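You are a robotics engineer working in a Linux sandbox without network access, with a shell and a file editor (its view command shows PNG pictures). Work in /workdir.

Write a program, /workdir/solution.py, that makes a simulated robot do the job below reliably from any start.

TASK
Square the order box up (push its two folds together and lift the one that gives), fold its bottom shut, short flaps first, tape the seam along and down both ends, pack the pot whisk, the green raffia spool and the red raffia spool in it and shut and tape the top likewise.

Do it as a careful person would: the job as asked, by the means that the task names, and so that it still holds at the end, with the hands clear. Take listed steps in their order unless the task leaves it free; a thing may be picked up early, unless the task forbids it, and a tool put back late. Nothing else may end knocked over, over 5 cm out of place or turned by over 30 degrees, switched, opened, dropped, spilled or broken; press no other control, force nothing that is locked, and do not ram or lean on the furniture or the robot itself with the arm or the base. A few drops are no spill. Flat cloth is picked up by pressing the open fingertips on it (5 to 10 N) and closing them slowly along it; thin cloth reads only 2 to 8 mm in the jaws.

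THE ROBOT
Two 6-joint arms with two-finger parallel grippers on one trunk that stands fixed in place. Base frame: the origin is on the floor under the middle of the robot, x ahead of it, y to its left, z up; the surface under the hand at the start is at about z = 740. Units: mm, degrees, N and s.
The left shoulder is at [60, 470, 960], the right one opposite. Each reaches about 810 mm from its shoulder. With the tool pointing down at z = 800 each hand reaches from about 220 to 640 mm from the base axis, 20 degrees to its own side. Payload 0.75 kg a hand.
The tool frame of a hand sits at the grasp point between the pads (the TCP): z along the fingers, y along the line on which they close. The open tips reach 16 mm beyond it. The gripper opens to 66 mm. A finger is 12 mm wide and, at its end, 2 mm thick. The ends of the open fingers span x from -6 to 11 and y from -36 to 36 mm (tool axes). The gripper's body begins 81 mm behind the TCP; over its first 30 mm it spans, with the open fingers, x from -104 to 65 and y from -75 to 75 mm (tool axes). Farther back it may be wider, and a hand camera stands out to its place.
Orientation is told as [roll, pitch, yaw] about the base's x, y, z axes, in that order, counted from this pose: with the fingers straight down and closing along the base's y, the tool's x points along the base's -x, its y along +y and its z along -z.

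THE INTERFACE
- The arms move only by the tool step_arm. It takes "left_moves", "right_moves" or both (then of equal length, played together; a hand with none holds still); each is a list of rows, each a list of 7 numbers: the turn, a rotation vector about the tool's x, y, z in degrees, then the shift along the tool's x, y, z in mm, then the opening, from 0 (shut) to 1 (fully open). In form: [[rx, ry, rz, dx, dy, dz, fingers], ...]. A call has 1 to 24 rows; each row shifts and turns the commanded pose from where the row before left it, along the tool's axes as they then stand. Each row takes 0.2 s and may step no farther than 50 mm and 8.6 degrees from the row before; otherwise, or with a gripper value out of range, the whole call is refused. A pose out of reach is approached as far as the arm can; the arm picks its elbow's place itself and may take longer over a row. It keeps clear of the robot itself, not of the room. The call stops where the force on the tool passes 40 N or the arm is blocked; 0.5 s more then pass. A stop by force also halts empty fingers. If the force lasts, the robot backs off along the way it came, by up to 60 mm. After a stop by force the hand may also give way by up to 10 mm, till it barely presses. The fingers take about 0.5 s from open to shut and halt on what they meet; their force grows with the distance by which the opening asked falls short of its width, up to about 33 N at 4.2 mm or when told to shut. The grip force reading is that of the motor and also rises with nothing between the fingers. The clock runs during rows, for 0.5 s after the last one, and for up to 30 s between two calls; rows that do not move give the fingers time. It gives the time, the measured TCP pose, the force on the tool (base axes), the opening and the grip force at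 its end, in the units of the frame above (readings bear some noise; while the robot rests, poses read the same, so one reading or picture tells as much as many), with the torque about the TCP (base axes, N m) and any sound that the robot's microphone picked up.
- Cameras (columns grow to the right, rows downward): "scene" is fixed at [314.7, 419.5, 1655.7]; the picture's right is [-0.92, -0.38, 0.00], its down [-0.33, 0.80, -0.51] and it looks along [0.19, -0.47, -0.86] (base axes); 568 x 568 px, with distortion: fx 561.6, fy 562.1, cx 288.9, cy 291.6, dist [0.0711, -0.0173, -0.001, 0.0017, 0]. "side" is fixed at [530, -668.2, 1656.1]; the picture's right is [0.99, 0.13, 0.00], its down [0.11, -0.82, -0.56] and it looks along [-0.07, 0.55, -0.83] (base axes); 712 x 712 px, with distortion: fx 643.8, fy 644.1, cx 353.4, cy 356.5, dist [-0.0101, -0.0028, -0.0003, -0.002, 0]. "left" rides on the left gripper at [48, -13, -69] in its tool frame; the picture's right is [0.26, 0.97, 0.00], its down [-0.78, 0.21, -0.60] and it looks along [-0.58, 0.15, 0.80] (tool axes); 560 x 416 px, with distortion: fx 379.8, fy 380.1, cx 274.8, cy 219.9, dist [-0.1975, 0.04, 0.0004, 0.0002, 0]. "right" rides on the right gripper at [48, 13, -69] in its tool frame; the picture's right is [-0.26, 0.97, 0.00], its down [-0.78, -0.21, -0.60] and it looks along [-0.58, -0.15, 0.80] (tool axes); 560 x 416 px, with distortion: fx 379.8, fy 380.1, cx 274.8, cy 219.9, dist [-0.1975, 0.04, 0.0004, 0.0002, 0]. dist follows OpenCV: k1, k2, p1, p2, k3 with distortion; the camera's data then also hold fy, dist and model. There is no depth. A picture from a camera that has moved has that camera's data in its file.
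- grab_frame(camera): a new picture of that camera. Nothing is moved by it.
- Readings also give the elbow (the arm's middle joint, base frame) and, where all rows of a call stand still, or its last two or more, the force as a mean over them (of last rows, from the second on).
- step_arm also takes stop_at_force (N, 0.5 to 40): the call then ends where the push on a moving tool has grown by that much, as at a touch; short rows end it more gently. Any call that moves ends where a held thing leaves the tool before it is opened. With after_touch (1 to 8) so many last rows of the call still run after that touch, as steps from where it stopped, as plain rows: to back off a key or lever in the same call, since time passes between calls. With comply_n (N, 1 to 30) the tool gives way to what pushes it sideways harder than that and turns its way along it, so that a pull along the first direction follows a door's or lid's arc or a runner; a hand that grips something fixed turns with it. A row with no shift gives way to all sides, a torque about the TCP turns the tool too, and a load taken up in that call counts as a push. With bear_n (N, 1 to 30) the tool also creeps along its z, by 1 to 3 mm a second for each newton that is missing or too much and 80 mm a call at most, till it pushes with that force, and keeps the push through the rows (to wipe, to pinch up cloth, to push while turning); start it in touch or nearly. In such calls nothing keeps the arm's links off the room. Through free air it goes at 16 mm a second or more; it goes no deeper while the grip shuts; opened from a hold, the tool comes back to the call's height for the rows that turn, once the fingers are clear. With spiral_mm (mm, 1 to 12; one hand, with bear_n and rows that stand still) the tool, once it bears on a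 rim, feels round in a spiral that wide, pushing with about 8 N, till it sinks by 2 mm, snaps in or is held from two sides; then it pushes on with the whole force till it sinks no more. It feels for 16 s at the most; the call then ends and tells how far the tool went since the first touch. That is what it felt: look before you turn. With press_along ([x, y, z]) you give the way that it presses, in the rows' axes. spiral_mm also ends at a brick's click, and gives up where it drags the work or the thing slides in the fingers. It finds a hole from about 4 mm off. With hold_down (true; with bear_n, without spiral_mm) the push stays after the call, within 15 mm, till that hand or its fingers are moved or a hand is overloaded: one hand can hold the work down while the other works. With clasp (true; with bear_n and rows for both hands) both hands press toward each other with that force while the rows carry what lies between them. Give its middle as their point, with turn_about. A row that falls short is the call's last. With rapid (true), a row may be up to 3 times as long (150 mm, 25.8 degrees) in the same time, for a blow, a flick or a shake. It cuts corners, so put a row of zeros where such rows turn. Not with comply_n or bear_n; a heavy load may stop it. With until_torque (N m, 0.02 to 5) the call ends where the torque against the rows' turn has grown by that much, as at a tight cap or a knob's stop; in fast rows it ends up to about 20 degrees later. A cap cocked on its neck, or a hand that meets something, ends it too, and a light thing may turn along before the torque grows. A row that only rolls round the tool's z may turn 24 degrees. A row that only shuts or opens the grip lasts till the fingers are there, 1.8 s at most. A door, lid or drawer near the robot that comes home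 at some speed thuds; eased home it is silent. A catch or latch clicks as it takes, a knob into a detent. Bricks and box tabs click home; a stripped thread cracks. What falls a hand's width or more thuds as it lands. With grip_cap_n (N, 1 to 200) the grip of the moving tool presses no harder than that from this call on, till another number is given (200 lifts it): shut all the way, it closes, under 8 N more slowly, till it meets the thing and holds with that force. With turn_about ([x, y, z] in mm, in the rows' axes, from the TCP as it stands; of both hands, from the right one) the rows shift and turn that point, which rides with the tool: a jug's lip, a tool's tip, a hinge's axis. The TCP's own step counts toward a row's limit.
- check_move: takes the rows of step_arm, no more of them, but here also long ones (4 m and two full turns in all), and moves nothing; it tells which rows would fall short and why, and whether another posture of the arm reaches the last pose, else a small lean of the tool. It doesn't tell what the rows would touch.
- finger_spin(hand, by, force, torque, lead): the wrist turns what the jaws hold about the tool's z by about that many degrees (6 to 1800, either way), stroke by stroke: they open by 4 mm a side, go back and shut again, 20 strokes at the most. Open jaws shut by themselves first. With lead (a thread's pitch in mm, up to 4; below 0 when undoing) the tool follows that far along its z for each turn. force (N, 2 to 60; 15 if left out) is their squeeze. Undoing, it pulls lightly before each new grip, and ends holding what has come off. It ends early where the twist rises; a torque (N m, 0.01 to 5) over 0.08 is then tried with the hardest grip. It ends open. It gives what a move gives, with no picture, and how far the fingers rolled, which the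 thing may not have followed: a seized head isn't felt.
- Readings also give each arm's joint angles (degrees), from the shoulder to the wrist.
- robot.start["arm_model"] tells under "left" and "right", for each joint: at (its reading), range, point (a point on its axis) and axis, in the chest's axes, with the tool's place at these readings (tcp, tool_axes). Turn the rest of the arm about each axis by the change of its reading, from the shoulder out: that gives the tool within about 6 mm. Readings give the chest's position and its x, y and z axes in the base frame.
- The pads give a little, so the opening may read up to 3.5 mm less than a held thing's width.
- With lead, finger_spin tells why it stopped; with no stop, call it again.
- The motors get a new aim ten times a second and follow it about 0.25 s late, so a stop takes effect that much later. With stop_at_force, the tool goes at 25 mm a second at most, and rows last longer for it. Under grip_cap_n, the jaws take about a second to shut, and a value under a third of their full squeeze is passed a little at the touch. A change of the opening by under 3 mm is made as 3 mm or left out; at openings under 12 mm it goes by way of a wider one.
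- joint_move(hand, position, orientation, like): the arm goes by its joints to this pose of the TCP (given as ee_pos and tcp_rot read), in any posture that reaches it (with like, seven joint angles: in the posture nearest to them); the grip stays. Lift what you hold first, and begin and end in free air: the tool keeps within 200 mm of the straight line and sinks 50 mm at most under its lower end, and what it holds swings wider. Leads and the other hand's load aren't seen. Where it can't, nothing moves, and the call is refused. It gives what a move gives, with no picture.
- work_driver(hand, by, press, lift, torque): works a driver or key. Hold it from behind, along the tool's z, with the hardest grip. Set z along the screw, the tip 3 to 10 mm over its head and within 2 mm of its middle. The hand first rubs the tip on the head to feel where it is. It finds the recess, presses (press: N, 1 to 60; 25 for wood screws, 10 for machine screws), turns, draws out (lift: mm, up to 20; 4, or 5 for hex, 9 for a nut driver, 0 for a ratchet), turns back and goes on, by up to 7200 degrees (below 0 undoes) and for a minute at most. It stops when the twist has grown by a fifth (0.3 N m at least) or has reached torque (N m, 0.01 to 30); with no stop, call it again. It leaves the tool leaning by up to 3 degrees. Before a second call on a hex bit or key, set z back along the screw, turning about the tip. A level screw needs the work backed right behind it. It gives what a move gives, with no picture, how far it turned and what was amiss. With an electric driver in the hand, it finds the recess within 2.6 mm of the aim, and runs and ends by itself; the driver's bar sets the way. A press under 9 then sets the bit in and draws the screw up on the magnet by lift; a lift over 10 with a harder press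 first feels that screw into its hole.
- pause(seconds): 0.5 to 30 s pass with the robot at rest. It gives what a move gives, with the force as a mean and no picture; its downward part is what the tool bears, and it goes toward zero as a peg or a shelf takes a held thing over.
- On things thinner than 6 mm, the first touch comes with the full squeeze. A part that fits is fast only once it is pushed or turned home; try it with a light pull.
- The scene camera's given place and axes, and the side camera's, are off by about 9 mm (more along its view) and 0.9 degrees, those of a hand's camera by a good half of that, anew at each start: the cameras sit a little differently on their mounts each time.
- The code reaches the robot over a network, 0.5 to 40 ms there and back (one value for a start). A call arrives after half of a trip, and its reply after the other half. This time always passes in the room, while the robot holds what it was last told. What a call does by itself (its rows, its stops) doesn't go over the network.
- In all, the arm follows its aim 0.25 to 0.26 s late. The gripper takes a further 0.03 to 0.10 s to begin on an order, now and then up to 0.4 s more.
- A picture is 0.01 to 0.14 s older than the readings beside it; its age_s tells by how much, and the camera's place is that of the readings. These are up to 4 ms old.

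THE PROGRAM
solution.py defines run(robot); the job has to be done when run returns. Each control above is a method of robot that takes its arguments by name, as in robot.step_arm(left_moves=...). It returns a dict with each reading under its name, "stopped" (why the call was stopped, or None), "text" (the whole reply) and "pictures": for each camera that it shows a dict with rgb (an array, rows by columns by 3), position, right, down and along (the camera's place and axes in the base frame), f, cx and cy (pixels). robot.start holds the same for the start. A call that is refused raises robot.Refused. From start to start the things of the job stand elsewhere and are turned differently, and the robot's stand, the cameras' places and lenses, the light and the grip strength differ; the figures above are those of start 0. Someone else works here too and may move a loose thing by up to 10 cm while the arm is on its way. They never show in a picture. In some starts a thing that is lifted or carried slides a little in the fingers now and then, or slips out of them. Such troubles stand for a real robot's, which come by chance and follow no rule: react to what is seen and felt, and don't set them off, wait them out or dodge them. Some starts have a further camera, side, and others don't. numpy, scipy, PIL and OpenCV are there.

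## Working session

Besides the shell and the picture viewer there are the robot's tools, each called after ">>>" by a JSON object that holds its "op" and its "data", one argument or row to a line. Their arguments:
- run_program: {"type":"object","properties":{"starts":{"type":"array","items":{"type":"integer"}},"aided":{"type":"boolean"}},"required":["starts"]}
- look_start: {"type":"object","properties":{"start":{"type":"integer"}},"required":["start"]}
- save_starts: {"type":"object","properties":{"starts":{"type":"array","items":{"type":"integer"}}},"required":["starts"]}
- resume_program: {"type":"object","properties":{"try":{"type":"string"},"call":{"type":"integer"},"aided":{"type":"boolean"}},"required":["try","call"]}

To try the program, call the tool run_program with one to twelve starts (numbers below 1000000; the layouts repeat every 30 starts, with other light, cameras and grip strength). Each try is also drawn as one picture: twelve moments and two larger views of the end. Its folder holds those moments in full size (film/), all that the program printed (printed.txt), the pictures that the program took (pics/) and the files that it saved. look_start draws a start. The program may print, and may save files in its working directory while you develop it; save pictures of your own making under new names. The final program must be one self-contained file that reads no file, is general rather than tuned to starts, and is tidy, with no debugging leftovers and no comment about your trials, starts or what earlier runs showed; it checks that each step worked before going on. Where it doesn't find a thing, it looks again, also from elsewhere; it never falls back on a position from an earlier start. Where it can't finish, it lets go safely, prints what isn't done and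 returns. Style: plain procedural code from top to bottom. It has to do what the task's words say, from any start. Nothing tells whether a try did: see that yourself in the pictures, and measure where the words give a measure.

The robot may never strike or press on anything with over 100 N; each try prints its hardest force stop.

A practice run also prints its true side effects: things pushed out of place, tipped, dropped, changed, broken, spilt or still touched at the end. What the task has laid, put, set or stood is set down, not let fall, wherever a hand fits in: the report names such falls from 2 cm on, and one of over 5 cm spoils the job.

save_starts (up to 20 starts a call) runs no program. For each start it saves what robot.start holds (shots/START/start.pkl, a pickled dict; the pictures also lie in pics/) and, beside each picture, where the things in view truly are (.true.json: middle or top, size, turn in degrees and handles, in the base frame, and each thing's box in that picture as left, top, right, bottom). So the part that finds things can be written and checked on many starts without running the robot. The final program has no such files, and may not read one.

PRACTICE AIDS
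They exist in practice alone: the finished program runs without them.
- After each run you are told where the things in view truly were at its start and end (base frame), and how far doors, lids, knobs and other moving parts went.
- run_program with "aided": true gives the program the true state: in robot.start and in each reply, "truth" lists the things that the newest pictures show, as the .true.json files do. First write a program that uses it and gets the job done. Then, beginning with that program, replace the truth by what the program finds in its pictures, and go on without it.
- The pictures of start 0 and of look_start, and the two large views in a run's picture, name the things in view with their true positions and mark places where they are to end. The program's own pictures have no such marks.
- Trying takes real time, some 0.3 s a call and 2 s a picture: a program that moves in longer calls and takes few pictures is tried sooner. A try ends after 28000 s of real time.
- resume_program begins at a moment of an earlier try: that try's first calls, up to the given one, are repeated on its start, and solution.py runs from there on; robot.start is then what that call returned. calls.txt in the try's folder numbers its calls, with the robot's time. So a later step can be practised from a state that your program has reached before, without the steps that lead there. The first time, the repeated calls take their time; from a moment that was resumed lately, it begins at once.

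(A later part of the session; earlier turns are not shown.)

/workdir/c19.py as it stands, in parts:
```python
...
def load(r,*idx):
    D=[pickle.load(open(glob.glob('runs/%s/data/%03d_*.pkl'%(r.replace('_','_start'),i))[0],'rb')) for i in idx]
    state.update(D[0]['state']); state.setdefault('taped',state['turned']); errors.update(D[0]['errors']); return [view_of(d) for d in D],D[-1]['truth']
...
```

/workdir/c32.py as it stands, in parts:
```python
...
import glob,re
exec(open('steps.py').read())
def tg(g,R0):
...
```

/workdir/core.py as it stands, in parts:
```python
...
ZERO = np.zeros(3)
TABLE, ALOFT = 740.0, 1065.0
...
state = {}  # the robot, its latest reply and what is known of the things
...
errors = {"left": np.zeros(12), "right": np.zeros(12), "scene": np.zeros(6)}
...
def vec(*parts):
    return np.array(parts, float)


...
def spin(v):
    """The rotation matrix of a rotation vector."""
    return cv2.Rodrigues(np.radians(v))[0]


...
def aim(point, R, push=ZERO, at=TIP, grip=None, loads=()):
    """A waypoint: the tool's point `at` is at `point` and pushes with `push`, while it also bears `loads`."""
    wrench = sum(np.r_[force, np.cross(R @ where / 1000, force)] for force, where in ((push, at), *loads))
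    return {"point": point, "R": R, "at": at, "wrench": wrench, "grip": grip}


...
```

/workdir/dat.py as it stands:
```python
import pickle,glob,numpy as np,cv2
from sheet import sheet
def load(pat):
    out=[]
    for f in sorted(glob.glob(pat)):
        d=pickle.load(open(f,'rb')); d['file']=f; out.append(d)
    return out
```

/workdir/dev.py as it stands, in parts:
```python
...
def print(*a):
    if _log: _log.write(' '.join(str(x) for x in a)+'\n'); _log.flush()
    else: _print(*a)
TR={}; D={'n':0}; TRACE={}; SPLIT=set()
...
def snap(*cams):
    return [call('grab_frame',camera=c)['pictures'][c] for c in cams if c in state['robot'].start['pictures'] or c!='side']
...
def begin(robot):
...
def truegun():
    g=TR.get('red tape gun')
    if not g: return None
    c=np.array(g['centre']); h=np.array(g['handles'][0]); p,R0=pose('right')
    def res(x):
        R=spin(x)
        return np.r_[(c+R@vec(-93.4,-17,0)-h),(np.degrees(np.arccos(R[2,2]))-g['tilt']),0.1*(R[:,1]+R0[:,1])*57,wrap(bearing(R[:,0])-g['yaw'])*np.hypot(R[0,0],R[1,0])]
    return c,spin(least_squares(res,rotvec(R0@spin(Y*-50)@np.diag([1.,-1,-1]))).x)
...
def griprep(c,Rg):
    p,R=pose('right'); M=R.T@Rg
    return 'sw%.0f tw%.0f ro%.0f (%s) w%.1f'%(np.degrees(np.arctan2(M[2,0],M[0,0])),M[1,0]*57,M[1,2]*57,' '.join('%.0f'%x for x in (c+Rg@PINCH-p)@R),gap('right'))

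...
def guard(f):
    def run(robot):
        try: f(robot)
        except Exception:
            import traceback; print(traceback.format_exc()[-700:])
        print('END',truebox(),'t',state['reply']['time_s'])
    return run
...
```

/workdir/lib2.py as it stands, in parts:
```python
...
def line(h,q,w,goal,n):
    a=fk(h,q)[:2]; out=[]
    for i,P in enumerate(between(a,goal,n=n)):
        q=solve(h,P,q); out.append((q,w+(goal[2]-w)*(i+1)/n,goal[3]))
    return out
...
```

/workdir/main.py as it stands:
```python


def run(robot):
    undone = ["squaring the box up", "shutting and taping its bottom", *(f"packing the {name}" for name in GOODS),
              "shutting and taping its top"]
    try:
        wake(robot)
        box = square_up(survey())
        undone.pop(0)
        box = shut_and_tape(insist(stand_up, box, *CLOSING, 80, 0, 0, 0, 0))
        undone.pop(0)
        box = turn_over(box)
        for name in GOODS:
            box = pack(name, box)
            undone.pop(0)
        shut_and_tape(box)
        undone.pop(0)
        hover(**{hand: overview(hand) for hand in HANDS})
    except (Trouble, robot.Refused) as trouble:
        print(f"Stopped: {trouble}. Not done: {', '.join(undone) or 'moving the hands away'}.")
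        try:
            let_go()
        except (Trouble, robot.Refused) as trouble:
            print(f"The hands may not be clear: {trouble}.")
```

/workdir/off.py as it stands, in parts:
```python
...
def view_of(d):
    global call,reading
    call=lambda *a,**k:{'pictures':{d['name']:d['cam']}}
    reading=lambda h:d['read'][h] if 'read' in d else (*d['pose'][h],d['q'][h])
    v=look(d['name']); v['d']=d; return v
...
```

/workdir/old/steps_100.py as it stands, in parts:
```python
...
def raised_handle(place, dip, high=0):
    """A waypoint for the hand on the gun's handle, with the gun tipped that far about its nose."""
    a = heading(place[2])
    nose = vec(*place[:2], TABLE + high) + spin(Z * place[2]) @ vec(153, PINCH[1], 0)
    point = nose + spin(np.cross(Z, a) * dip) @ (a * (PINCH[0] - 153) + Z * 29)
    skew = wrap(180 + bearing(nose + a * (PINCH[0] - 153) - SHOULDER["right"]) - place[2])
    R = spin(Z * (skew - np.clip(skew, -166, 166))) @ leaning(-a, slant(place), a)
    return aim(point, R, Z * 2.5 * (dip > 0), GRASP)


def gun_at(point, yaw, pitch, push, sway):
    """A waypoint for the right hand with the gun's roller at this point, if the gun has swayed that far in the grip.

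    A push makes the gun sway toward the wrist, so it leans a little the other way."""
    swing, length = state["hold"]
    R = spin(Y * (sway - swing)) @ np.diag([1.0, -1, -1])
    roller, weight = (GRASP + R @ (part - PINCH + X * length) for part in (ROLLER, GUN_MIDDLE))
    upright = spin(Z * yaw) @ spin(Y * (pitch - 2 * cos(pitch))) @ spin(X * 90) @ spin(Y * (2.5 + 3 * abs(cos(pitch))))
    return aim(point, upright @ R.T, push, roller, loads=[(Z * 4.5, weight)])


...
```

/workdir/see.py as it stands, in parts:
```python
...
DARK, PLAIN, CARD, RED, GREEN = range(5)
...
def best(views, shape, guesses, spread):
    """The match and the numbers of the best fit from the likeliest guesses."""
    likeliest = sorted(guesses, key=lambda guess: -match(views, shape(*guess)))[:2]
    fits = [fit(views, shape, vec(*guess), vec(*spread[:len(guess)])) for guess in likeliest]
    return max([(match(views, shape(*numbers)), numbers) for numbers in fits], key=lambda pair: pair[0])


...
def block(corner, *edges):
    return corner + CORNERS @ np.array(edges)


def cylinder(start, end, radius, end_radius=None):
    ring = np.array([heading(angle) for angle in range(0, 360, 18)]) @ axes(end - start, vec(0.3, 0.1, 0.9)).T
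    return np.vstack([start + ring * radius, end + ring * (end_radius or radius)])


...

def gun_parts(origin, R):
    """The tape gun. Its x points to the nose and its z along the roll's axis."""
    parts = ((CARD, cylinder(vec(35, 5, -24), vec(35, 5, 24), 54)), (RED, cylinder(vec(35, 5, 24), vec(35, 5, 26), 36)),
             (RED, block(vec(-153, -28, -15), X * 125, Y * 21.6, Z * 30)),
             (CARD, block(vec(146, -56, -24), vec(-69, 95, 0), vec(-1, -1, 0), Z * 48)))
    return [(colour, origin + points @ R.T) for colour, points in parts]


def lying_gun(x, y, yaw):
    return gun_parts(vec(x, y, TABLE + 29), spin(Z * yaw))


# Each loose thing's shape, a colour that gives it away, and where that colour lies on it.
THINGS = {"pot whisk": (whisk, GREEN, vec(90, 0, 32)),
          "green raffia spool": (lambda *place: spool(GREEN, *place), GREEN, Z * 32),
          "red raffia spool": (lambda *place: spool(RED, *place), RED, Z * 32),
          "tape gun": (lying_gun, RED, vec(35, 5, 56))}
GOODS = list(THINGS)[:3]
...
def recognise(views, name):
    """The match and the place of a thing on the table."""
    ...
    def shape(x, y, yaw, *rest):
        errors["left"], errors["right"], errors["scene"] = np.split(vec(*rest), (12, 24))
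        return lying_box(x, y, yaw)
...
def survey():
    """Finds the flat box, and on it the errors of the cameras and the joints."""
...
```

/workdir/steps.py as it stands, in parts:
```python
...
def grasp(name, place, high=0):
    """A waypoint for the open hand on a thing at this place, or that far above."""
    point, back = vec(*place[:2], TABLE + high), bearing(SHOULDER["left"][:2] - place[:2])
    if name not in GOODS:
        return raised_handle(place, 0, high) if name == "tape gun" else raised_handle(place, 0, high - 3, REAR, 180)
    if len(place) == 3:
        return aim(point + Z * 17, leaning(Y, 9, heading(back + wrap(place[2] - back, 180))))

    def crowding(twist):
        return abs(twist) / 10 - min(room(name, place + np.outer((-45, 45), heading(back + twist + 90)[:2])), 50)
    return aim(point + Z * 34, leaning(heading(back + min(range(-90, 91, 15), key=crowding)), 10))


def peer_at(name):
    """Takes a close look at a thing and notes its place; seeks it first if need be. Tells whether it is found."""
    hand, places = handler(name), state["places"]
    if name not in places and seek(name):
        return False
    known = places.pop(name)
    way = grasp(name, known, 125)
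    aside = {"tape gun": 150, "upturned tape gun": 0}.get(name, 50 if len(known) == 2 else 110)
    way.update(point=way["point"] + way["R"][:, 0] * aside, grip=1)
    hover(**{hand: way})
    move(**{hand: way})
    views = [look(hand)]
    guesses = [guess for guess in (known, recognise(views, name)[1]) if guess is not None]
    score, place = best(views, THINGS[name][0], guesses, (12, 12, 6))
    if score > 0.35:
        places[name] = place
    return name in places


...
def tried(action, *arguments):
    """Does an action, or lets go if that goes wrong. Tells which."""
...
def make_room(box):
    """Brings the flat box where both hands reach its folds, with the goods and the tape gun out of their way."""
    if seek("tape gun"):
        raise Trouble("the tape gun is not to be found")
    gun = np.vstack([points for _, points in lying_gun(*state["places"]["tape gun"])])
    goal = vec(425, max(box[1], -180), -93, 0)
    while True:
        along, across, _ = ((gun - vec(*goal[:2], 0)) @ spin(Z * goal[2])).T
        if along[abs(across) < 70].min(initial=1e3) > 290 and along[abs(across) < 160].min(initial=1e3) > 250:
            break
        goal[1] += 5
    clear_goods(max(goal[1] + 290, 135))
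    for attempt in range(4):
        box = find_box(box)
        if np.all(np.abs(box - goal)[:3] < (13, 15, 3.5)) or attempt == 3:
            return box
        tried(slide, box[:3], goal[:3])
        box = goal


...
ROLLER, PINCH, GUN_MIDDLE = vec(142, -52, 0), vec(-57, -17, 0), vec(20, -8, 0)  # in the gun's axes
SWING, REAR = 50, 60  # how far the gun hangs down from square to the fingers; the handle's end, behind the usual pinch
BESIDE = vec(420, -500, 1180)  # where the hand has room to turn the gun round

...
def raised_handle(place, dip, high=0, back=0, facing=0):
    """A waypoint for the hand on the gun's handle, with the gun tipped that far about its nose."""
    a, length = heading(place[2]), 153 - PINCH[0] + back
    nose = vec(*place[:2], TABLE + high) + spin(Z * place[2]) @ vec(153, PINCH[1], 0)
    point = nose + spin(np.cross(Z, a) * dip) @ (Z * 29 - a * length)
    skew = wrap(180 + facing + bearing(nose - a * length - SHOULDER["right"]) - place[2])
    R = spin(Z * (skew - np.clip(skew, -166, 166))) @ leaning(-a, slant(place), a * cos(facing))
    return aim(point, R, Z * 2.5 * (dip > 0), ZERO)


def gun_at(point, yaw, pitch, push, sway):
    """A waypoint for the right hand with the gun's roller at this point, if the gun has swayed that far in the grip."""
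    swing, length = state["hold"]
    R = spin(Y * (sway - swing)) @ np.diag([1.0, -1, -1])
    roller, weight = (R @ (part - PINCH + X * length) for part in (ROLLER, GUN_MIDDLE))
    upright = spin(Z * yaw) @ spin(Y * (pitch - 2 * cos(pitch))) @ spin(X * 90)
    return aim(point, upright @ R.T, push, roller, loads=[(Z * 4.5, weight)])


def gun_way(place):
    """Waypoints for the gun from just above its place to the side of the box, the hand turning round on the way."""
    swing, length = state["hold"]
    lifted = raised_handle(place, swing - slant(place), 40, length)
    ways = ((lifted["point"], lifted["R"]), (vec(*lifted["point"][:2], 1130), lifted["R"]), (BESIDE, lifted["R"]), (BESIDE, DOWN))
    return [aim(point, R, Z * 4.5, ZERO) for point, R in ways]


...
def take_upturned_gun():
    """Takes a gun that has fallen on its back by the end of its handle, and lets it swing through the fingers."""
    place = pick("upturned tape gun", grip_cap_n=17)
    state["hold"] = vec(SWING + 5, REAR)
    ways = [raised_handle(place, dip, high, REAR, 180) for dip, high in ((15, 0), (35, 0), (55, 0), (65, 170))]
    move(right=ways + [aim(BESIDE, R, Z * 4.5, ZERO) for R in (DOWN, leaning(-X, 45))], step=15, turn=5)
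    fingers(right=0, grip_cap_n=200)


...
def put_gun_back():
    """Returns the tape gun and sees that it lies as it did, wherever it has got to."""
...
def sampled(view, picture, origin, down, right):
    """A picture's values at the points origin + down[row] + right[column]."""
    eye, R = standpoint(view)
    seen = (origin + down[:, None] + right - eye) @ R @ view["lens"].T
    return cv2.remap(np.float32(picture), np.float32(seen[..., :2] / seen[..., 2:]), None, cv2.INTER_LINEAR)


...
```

View /workdir/v/a.png

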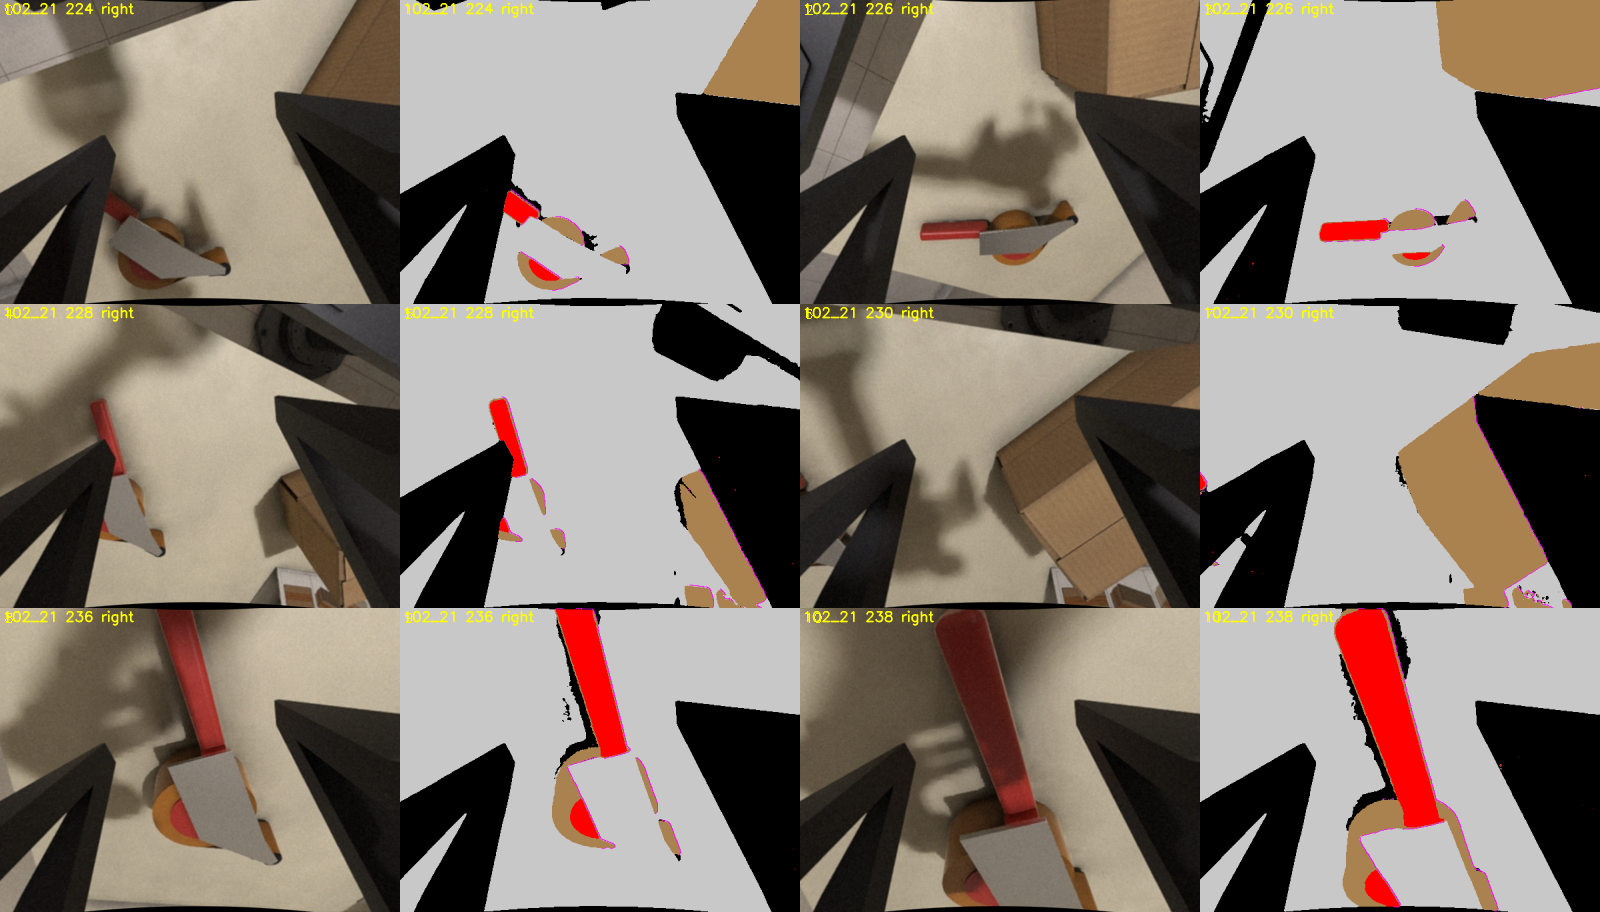

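```bash
cd /workdir; cat > c33.py <<'E'
from off import *
exec(open('steps.py').read())
ims=[]
for i in('236','226'):
    d=pickle.load(open('runs/102_start21/data/%s_right.pkl'%i,'rb')); state.update(d['state']); errors.update(d['errors']); v=view_of(d)
    c=d['cam']; K=np.array([[c['f'],0,c['cx']],[0,c['fy'],c['cy']],[0,0,1]])
    im=cv2.remap(c['rgb'][...,::-1].copy(),*cv2.initUndistortRectifyMap(K,c['dist'],None,v['lens'],v['colours'].shape[::-1],cv2.CV_32FC1),1)
    R=spin(Z*30.5)@spin(X*180); o=vec(528,-606,767)
    for z in(-28,):
        t=sampled(v,im,o+R@vec(0,0,z),np.outer(np.arange(-90,90,.5),R[:,1]),np.outer(np.arange(-170,170,.5),R[:,0])).astype(np.uint8).copy()
        for x in range(-160,170,20): cv2.line(t,(2*(x+170),0),(2*(x+170),360),(255,255,0) if x else (0,255,0),1); cv2.putText(t,str(x),(2*(x+170)+2,12),0,.35,(0,0,0))
        for y in range(-80,90,20): cv2.line(t,(0,2*(y+90)),(680,2*(y+90)),(255,255,0) if y else (0,255,0),1); cv2.putText(t,str(y),(2,2*(y+90)-2),0,.35,(0,0,0))
        ims.append(t)
cv2.imwrite('v/a.png',np.hstack(ims))
E
python3 c33.py
```

```text
(no output)
```

View /workdir/v/a.png

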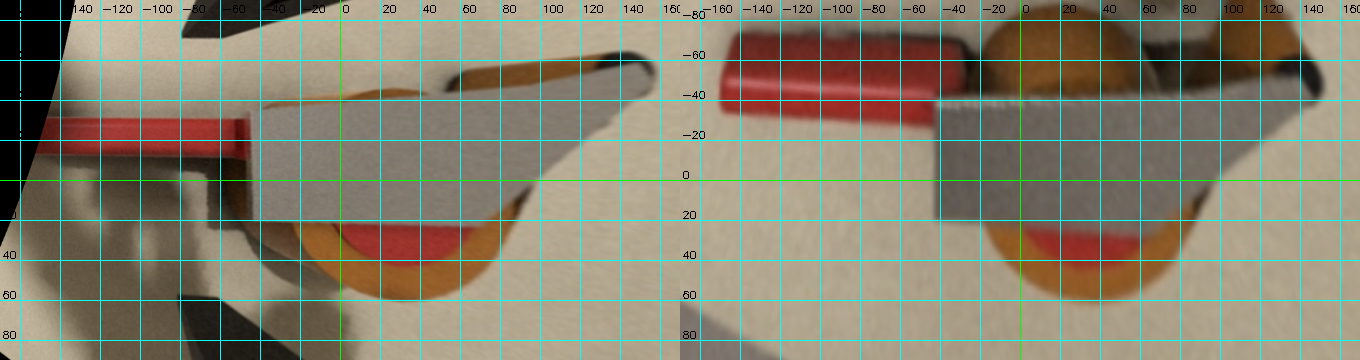

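```bash
cd /workdir; python3 - <<'E'
s=open('see.py').read()
a=s.index("def gun_parts"); b=s.index("# Each loose thing's shape")
s=s[:a]+'''def tape_gun(x, y, yaw, roll=0):
    """The tape gun with its nose that way. Rolled over about its handle, it shows a grey plate."""
    parts = [(CARD, cylinder(vec(35, 22, -24), vec(35, 22, 24), 54)), (RED, cylinder(vec(35, 22, 24), vec(35, 22, 26), 36)),
             (RED, block(vec(-153, -11, -15), X * 125, Y * 21.6, Z * 30)),
             (CARD, block(vec(146, -39, -24), vec(-69, 95, 0), vec(-1, -1, 0), Z * 48))]
    parts += [(DARK, np.array([(-45, -19, -28), (-45, 37, -28), (70, 42, -28), (153, -28, -28), (145, -41, -28)]))] * (roll > 0)
    return [(colour, vec(x, y, TABLE + 29 - roll / 45) + (points @ spin(X * roll).T - Y * 17) @ spin(Z * yaw).T) for colour, points in parts]


'''+s[b:]
s=s.replace('''          "tape gun": (lying_gun, RED, vec(35, 5, 56))}''','''          "tape gun": (tape_gun, RED, vec(35, 5, 56)),
          "upturned tape gun": (lambda *place: tape_gun(*place, 180), RED, vec(-95, -17, 30))}''')
open('see.py','w').write(s)
s=open('steps.py').read()
s=s.replace("lying_gun(","tape_gun(")
open('steps.py','w').write(s)
E
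cat > c34.py <<'E'
from off import *
exec(open('steps.py').read())
for r,ii in(('102_start21','224 226 228 232 236 238 198 260 263 265'),('100_start18','439 442 445 447 415')):
  for i in ii.split():
    d=pickle.load(open('runs/%s/data/%s_right.pkl'%(r,i),'rb')); state.update(d['state']); errors.update(d['errors']); v=view_of(d)
    g=d['truth']['red tape gun']; h=np.array(g['handles'][0]); T=vec(*(h-spin(Z*g['yaw'])@vec(-93.4,-17,0))[:2],g['yaw'])
    o='%s tilt %d'%(i,g['tilt'])
    for n in('tape gun','upturned tape gun'):
        s,p=recognise([v],n); s2,p2=best([v],THINGS[n][0],[T+[5,5,3]],(12,12,6))
        o+=' | %.2f %s fit %.2f %s'%(s,None if p is None else np.round(p-T),s2,np.round(p2-T))
    print(o)
E
python3 c34.py
```

```text
224 tilt 176 | 0.00 None fit -0.49 [ 9.  9. -1.] | 0.19 [ -31. -166.  236.] fit 0.41 [ 5.  0. -6.]
226 tilt 176 | 0.02 [ 17. -28. -22.] fit -0.11 [-5.  6. -1.] | 0.74 [ 3. -0. -2.] fit 0.69 [ 0. -2. -3.]
228 tilt 176 | 0.00 None fit -0.36 [-5.  1. -0.] | 0.58 [ 3. -3. -2.] fit 0.44 [-3. -0. -0.]
232 tilt 176 | 0.10 [-130.  -52.   13.] fit -0.25 [ 2. 11. -0.] | 0.58 [10. -0. -4.] fit 0.53 [ 2. -2. -2.]
236 tilt 176 | 0.00 None fit -0.16 [0. 4. 0.] | 0.87 [-155. -123.  178.] fit 0.77 [ 2. -2. -2.]
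238 tilt 176 | 0.00 None fit 0.09 [-2. -1. -2.] | 0.84 [-156. -124.  178.] fit 0.44 [-0. -2. -2.]
198 tilt 0 | 0.86 [-3.  4.  1.] fit 0.85 [-5.  4.  1.] | 0.87 [-152. -123.  177.] fit 0.46 [1. 7. 2.]
260 tilt 0 | 0.76 [-1.  4.  2.] fit 0.75 [-3.  4.  1.] | 0.39 [103.  97.   1.] fit -0.32 [-7. -0.  1.]
263 tilt 0 | 0.79 [-1.  5.  2.] fit 0.78 [-3.  4.  1.] | 0.37 [110.  95.  -4.] fit -0.29 [-5.  3.  2.]
265 tilt 0 | 0.80 [0. 4. 0.] fit 0.75 [-2.  2. -0.] | 0.83 [-0.  7.  2.] fit 0.81 [-4. -2. -0.]
439 tilt 93 | 0.86 [191. -15.  26.] fit -0.75 [ 6. 10.  1.] | 0.62 [383. -93. 210.] fit -0.83 [5. 5. 3.]
442 tilt 0 | 0.84 [-2. -8.  1.] fit 0.81 [-2. -9. -1.] | 0.50 [-116.    9.   20.] fit -0.25 [-6. -5. -1.]
445 tilt 0 | 0.84 [-3. -8.  2.] fit 0.81 [-1. -8. -1.] | 0.50 [-113.    8.   22.] fit -0.22 [ 5. -6. -1.]
447 tilt 0 | 0.82 [-2. -8.  0.] fit 0.75 [ 0. -7. -1.] | 0.84 [-8.  2. -1.] fit 0.82 [ 5. -7. -1.]
415 tilt 0 | 0.77 [ 2. -2.  1.] fit 0.75 [ 1. -2.  0.] | 0.33 [107.  68.   6.] fit -0.14 [ 6. -1.  0.]
```

```bash
cd /workdir; python3 - <<'E'
s=open('steps.py').read()
a="""    guesses = [guess for guess in (known, recognise(views, name)[1]) if guess is not None]
"""
assert a in s
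s=s.replace(a,"""    guesses = [guess for guess in (known, recognise(views, name)[1]) if guess is not None and np.hypot(*guess[:2] - known[:2]) < 150]
""")
open('steps.py','w').write(s)
E
cat > e1.py <<'E'
def rep(tag):
    TR.pop('red tape gun',0); snap('scene'); t=truegun(); print(tag,griprep(*t) if t else 'no gun','%.0f N'%state['reply']['right_gripper_force'])
def go(robot):
    begin(robot); survey()
    for k in range(7):
        if tried(take_gun):
            rep('take %d'%k); tried(return_gun) and state.update(borrowed=False)
        put_gun_back()
run=guard(go)
E
./mk see.py steps.py main.py dev.py e1.py
```

```text
(no output)
```

>>> {"op": "run_program", "data": {
  "starts": [19,21],
  "aided": true
}}

```text
start 19: the program ran to its end; ended at 371 s after 169 calls; force stops 0; side effects: none; picture: runs/103_start19/film.png
truly, at the start (base frame, mm): order box middle [383.0, -88.0, 742.0], turned -78.0 degrees; pot whisk middle [457.0, 151.0, 764.0], turned -98.0 degrees; order box inside top [329.0, -99.0, 818.0], turned -78.0 degrees; green raffia spool middle [409.0, 374.0, 768.0], turned -174.0 degrees; red raffia spool middle [501.0, 277.0, 768.0], turned 117.0 degrees; order box front bottom flap middle [286.0, -109.0, 742.0], turned to 0.0 degrees (shut 90.0, open 0.0); order box left bottom flap middle [277.0, -47.0, 748.0], turned to 0.0 degrees (shut 90.0, open 0.0); order box left wall middle [370.0, -27.0, 748.0], turned to 2.0 degrees (shut 90.0, open 0.0); order box back wall middle [414.0, -235.0, 751.0], turned to 178.0 degrees (shut 90.0, open 0.0); order box back bottom flap middle [317.0, -255.0, 751.0], turned to 0.0 degrees (shut 90.0, open 0.0); order box front top flap middle [479.0, -68.0, 742.0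], turned to 0.0 degrees (shut 90.0, open 0.0); order box left top flap middle [463.0, -7.0, 748.0], turned to 0.0 degrees (shut 90.0, open 0.0); order box back top flap middle [510.0, -214.0, 751.0], turned to 0.0 degrees (shut 90.0, open 0.0); order box right bottom flap middle [334.0, -316.0, 744.0], turned to -0.0 degrees (shut 90.0, open 0.0); order box right wall middle [427.0, -296.0, 744.0], turned to 2.0 degrees (shut 90.0, open 0.0); order box right top flap middle [520.0, -276.0, 744.0], turned to -0.0 degrees (shut 90.0, open 0.0)
truly, at the end (base frame, mm): order box middle [383.0, -88.0, 742.0], turned -78.0 degrees; pot whisk middle [457.0, 151.0, 764.0], turned -98.0 degrees; order box inside top [329.0, -99.0, 818.0], turned -78.0 degrees; green raffia spool middle [409.0, 374.0, 768.0], turned -174.0 degrees; red raffia spool middle [501.0, 277.0, 768.0], turned 117.0 degrees; red tape gun middle [421.0, -490.0, 769.0], turned 27.0 degrees; order box right bottom flap middle [334.0, -316.0, 744.0], turned to -0.0 degrees (shut 90.0, open 0.0); order box right wall middle [427.0, -296.0, 744.0], turned to 2.0 degrees (shut 90.0, open 0.0); order box back bottom flap middle [317.0, -255.0, 751.0], turned to 0.0 degrees (shut 90.0, open 0.0); order box right top flap middle [520.0, -276.0, 744.0], turned to -0.0 degrees (shut 90.0, open 0.0); order box back wall middle [414.0, -235.0, 751.0], turned to 178.0 degrees (shut 90.0, open 0.0); order box back top flap middle [510.0, -214.0, 751.0], turned to 0.0 degrees (shut 90.0, open 0.0); order box front bottom flap middle [286.0, -109.0, 742.0], turned to 0.0 degrees (shut 90.0, open 0.0)
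truly, parts that move: order box front bottom flap turns from 90 (shut) to 0 (open) degrees: 0 at the start, 0 to 0 on the way, 0 at the end; order box left bottom flap turns from 90 (shut) to 0 (open) degrees: 0 at the start, 0 to 0 on the way, 0 at the end; order box left wall turns from 90 (shut) to 0 (open) degrees: 2 at the start, 2 to 2 on the way, 2 at the end; order box back wall turns from 90 (shut) to 0 (open) degrees: 178 at the start, 178 to 178 on the way, 178 at the end; order box back bottom flap turns from 90 (shut) to 0 (open) degrees: 0 at the start, 0 to 0 on the way, 0 at the end; order box front top flap turns from 90 (shut) to 0 (open) degrees: 0 at the start, 0 to 0 on the way, 0 at the end; order box left top flap turns from 90 (shut) to 0 (open) degrees: 0 at the start, 0 to 0 on the way, 0 at the end; order box back top flap turns from 90 (shut) to 0 (open) degrees: 0 at the start, 0 to 0 on the way, 0 at the end

start 21: the program ran to its end; ended at 377 s after 173 calls; force stops 0; side effects: none; picture: runs/103_start21/film.png
truly, at the start (base frame, mm): order box middle [462.0, -169.0, 742.0], turned -106.0 degrees; pot whisk middle [421.0, 66.0, 764.0], turned -80.0 degrees; order box inside top [409.0, -153.0, 818.0], turned -106.0 degrees; green raffia spool middle [369.0, 306.0, 768.0], turned -77.0 degrees; red raffia spool middle [524.0, 221.0, 768.0], turned 72.0 degrees; order box front bottom flap middle [367.0, -141.0, 742.0], turned to 0.0 degrees (shut 90.0, open 0.0); order box left bottom flap middle [388.0, -82.0, 748.0], turned to 0.0 degrees (shut 90.0, open 0.0); order box back bottom flap middle [324.0, -284.0, 751.0], turned to 0.0 degrees (shut 90.0, open 0.0); order box left wall middle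 [479.0, -108.0, 748.0], turned to 2.0 degrees (shut 90.0, open 0.0); order box back wall middle [419.0, -312.0, 751.0], turned to 178.0 degrees (shut 90.0, open 0.0); order box right bottom flap middle [311.0, -346.0, 744.0], turned to -0.0 degrees (shut 90.0, open 0.0); order box left top flap middle [570.0, -135.0, 748.0], turned to 0.0 degrees (shut 90.0, open 0.0); order box front top flap middle [556.0, -196.0, 742.0], turned to 0.0 degrees (shut 90.0, open 0.0); order box right wall middle [402.0, -373.0, 744.0], turned to 2.0 degrees (shut 90.0, open 0.0); order box back top flap middle [514.0, -340.0, 751.0], turned to 0.0 degrees (shut 90.0, open 0.0); order box right top flap middle [493.0, -399.0, 744.0], turned to -0.0 degrees (shut 90.0, open 0.0)
truly, at the end (base frame, mm): order box middle [462.0, -169.0, 742.0], turned -106.0 degrees; pot whisk middle [421.0, 66.0, 764.0], turned -80.0 degrees; order box inside top [409.0, -153.0, 818.0], turned -106.0 degrees; green raffia spool middle [369.0, 306.0, 768.0], turned -77.0 degrees; red raffia spool middle [524.0, 221.0, 768.0], turned 72.0 degrees; red tape gun middle [498.0, -591.0, 769.0], turned 33.0 degrees; order box right top flap middle [493.0, -399.0, 744.0], turned to -0.0 degrees (shut 90.0, open 0.0); order box right wall middle [402.0, -373.0, 744.0], turned to 2.0 degrees (shut 90.0, open 0.0); order box back top flap middle [514.0, -340.0, 751.0], turned to 0.0 degrees (shut 90.0, open 0.0); order box back wall middle [419.0, -312.0, 751.0], turned to 178.0 degrees (shut 90.0, open 0.0); order box right bottom flap middle [311.0, -346.0, 744.0], turned to -0.0 degrees (shut 90.0, open 0.0); order box back bottom flap middle [324.0, -284.0, 751.0], turned to 0.0 degrees (shut 90.0, open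 0.0)
truly, parts that move: order box front bottom flap turns from 90 (shut) to 0 (open) degrees: 0 at the start, 0 to 0 on the way, 0 at the end; order box left bottom flap turns from 90 (shut) to 0 (open) degrees: 0 at the start, 0 to 0 on the way, 0 at the end; order box back bottom flap turns from 90 (shut) to 0 (open) degrees: 0 at the start, 0 to 0 on the way, 0 at the end; order box left wall turns from 90 (shut) to 0 (open) degrees: 2 at the start, 2 to 2 on the way, 2 at the end; order box back wall turns from 90 (shut) to 0 (open) degrees: 178 at the start, 178 to 178 on the way, 178 at the end; order box right bottom flap turns from 90 (shut) to 0 (open) degrees: -0 at the start, -0 to -0 on the way, -0 at the end; order box left top flap turns from 90 (shut) to 0 (open) degrees: 0 at the start, 0 to 0 on the way, 0 at the end; order box front top flap turns from 90 (shut) to 0 (open) degrees: 0 at the start, 0 to 0 on the way, 0 at the end
```

```bash
cd /workdir; ./L 240 103 | sed -E 's/ +/ /g' | cut -c1-130
```

```text
103_start19

#30 calibrate [399 -167 -79] min 0.90 T[399 -161 746] yaw -78 wz L[-10 -6 4 48 -14 -21] R[1 -1 5 -16 -2 0]
#39 reach_for tape 0.79 [423 -489 28] err [-1 1]
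take 0 sw52 tw0 ro-1 (7 4 -1) w21.6 32 N
#59 reach_for tape 0.74 [420 -490 29] err [-2 0]
take 1 sw52 tw-0 ro0 (8 4 -2) w21.6 32 N
#79 reach_for tape 0.78 [417 -488 29] err [-1 0]
take 2 sw52 tw0 ro-1 (9 4 -0) w21.6 32 N
#98 reach_for tape 0.73 [423 -489 29] err [-1 0]
take 3 sw51 tw-0 ro0 (7 4 -2) w21.6 33 N
#117 reach_for tape 0.80 [419 -490 29] err [-1 0]
take 4 sw51 tw-0 ro1 (9 4 -2) w21.6 32 N
#137 reach_for tape 0.74 [419 -490 29] err [-1 -0]
take 5 sw57 tw-0 ro1 (8 4 3) w21.6 32 N
#156 reach_for tape 0.75 [421 -488 29] err [-2 1]
take 6 sw56 tw-0 ro-1 (10 3 2) w21.6 32 N
END T[399 -161 746] yaw -78 wz 0 th 2 bot 0 0 0 0 top 0 0 0 0 t 371.1
103_start21

#29 calibrate [441 -242 -107] min 0.91 T[441 -241 746] yaw -106 w L[-3 1 1 14 -5 3] R[-12 -2 4 32 -0 3]
#38 reach_for tape 0.80 [498 -587 32] err [-2 3]
take 0 sw55 tw-0 ro1 (5 -3 3) w21.8 29 N
#58 reach_for tape 0.74 [498 -588 34] err [-3 3]
take 1 sw51 tw-0 ro-2 (8 -3 -1) w21.8 28 N
#80 reach_for tape 0.74 [492 -586 34] err [-3 4]
take 2 sw51 tw-0 ro1 (6 -4 -1) w21.8 29 N
#99 reach_for tape 0.73 [497 -584 34] err [-3 4]
take 3 sw52 tw0 ro-2 (4 -3 1) w21.8 29 N
#120 reach_for tape 0.76 [498 -586 33] err [-2 2]
take 4 sw50 tw0 ro1 (11 -3 -1) w21.8 29 N
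#140 reach_for tape 0.79 [497 -587 34] err [-2 3]
take 5 sw56 tw0 ro-1 (7 -3 3) w21.8 29 N
#160 reach_for tape 0.76 [496 -590 33] err [-2 1]
take 6 sw52 tw0 ro-1 (6 -3 0) w21.8 28 N
END T[441 -241 746] yaw -106 wz 0 th 2 bot 0 0 0 0 top 0 0 0 0 t 376.6
```

```bash
cd /workdir; python3 - <<'E'
s=open('steps.py').read()
def rep(a,b):
    global s
    assert a in s,a
    s=s.replace(a,b)
rep("""BESIDE = vec(420, -500, 1180)""","""GRASP = vec(0, 0, -3)  # the handle's place between the pads: deeper it twists, and nearer the tips it slips
BESIDE = vec(420, -500, 1180)""")
rep("Z * 2.5 * (dip > 0), ZERO)","Z * 2.5 * (dip > 0), GRASP)")
rep("(R @ (part - PINCH + X * length) for","(GRASP + R @ (part - PINCH + X * length) for")
rep("aim(point, R, Z * 4.5, ZERO)","aim(point, R, Z * 4.5, GRASP)")
rep("aim(BESIDE, R, Z * 4.5, ZERO)","aim(BESIDE, R, Z * 4.5, GRASP)")
rep("raised_handle(place, 0, high - 3, REAR, 180)","raised_handle(place, 0, high - 6, REAR, 180)")
open('steps.py','w').write(s)
E
echo "TRACE['touch']=gunrep
run=guard(run)" > e1.py; ./mk see.py steps.py main.py dev.py e1.py
```

```text
(no output)
```

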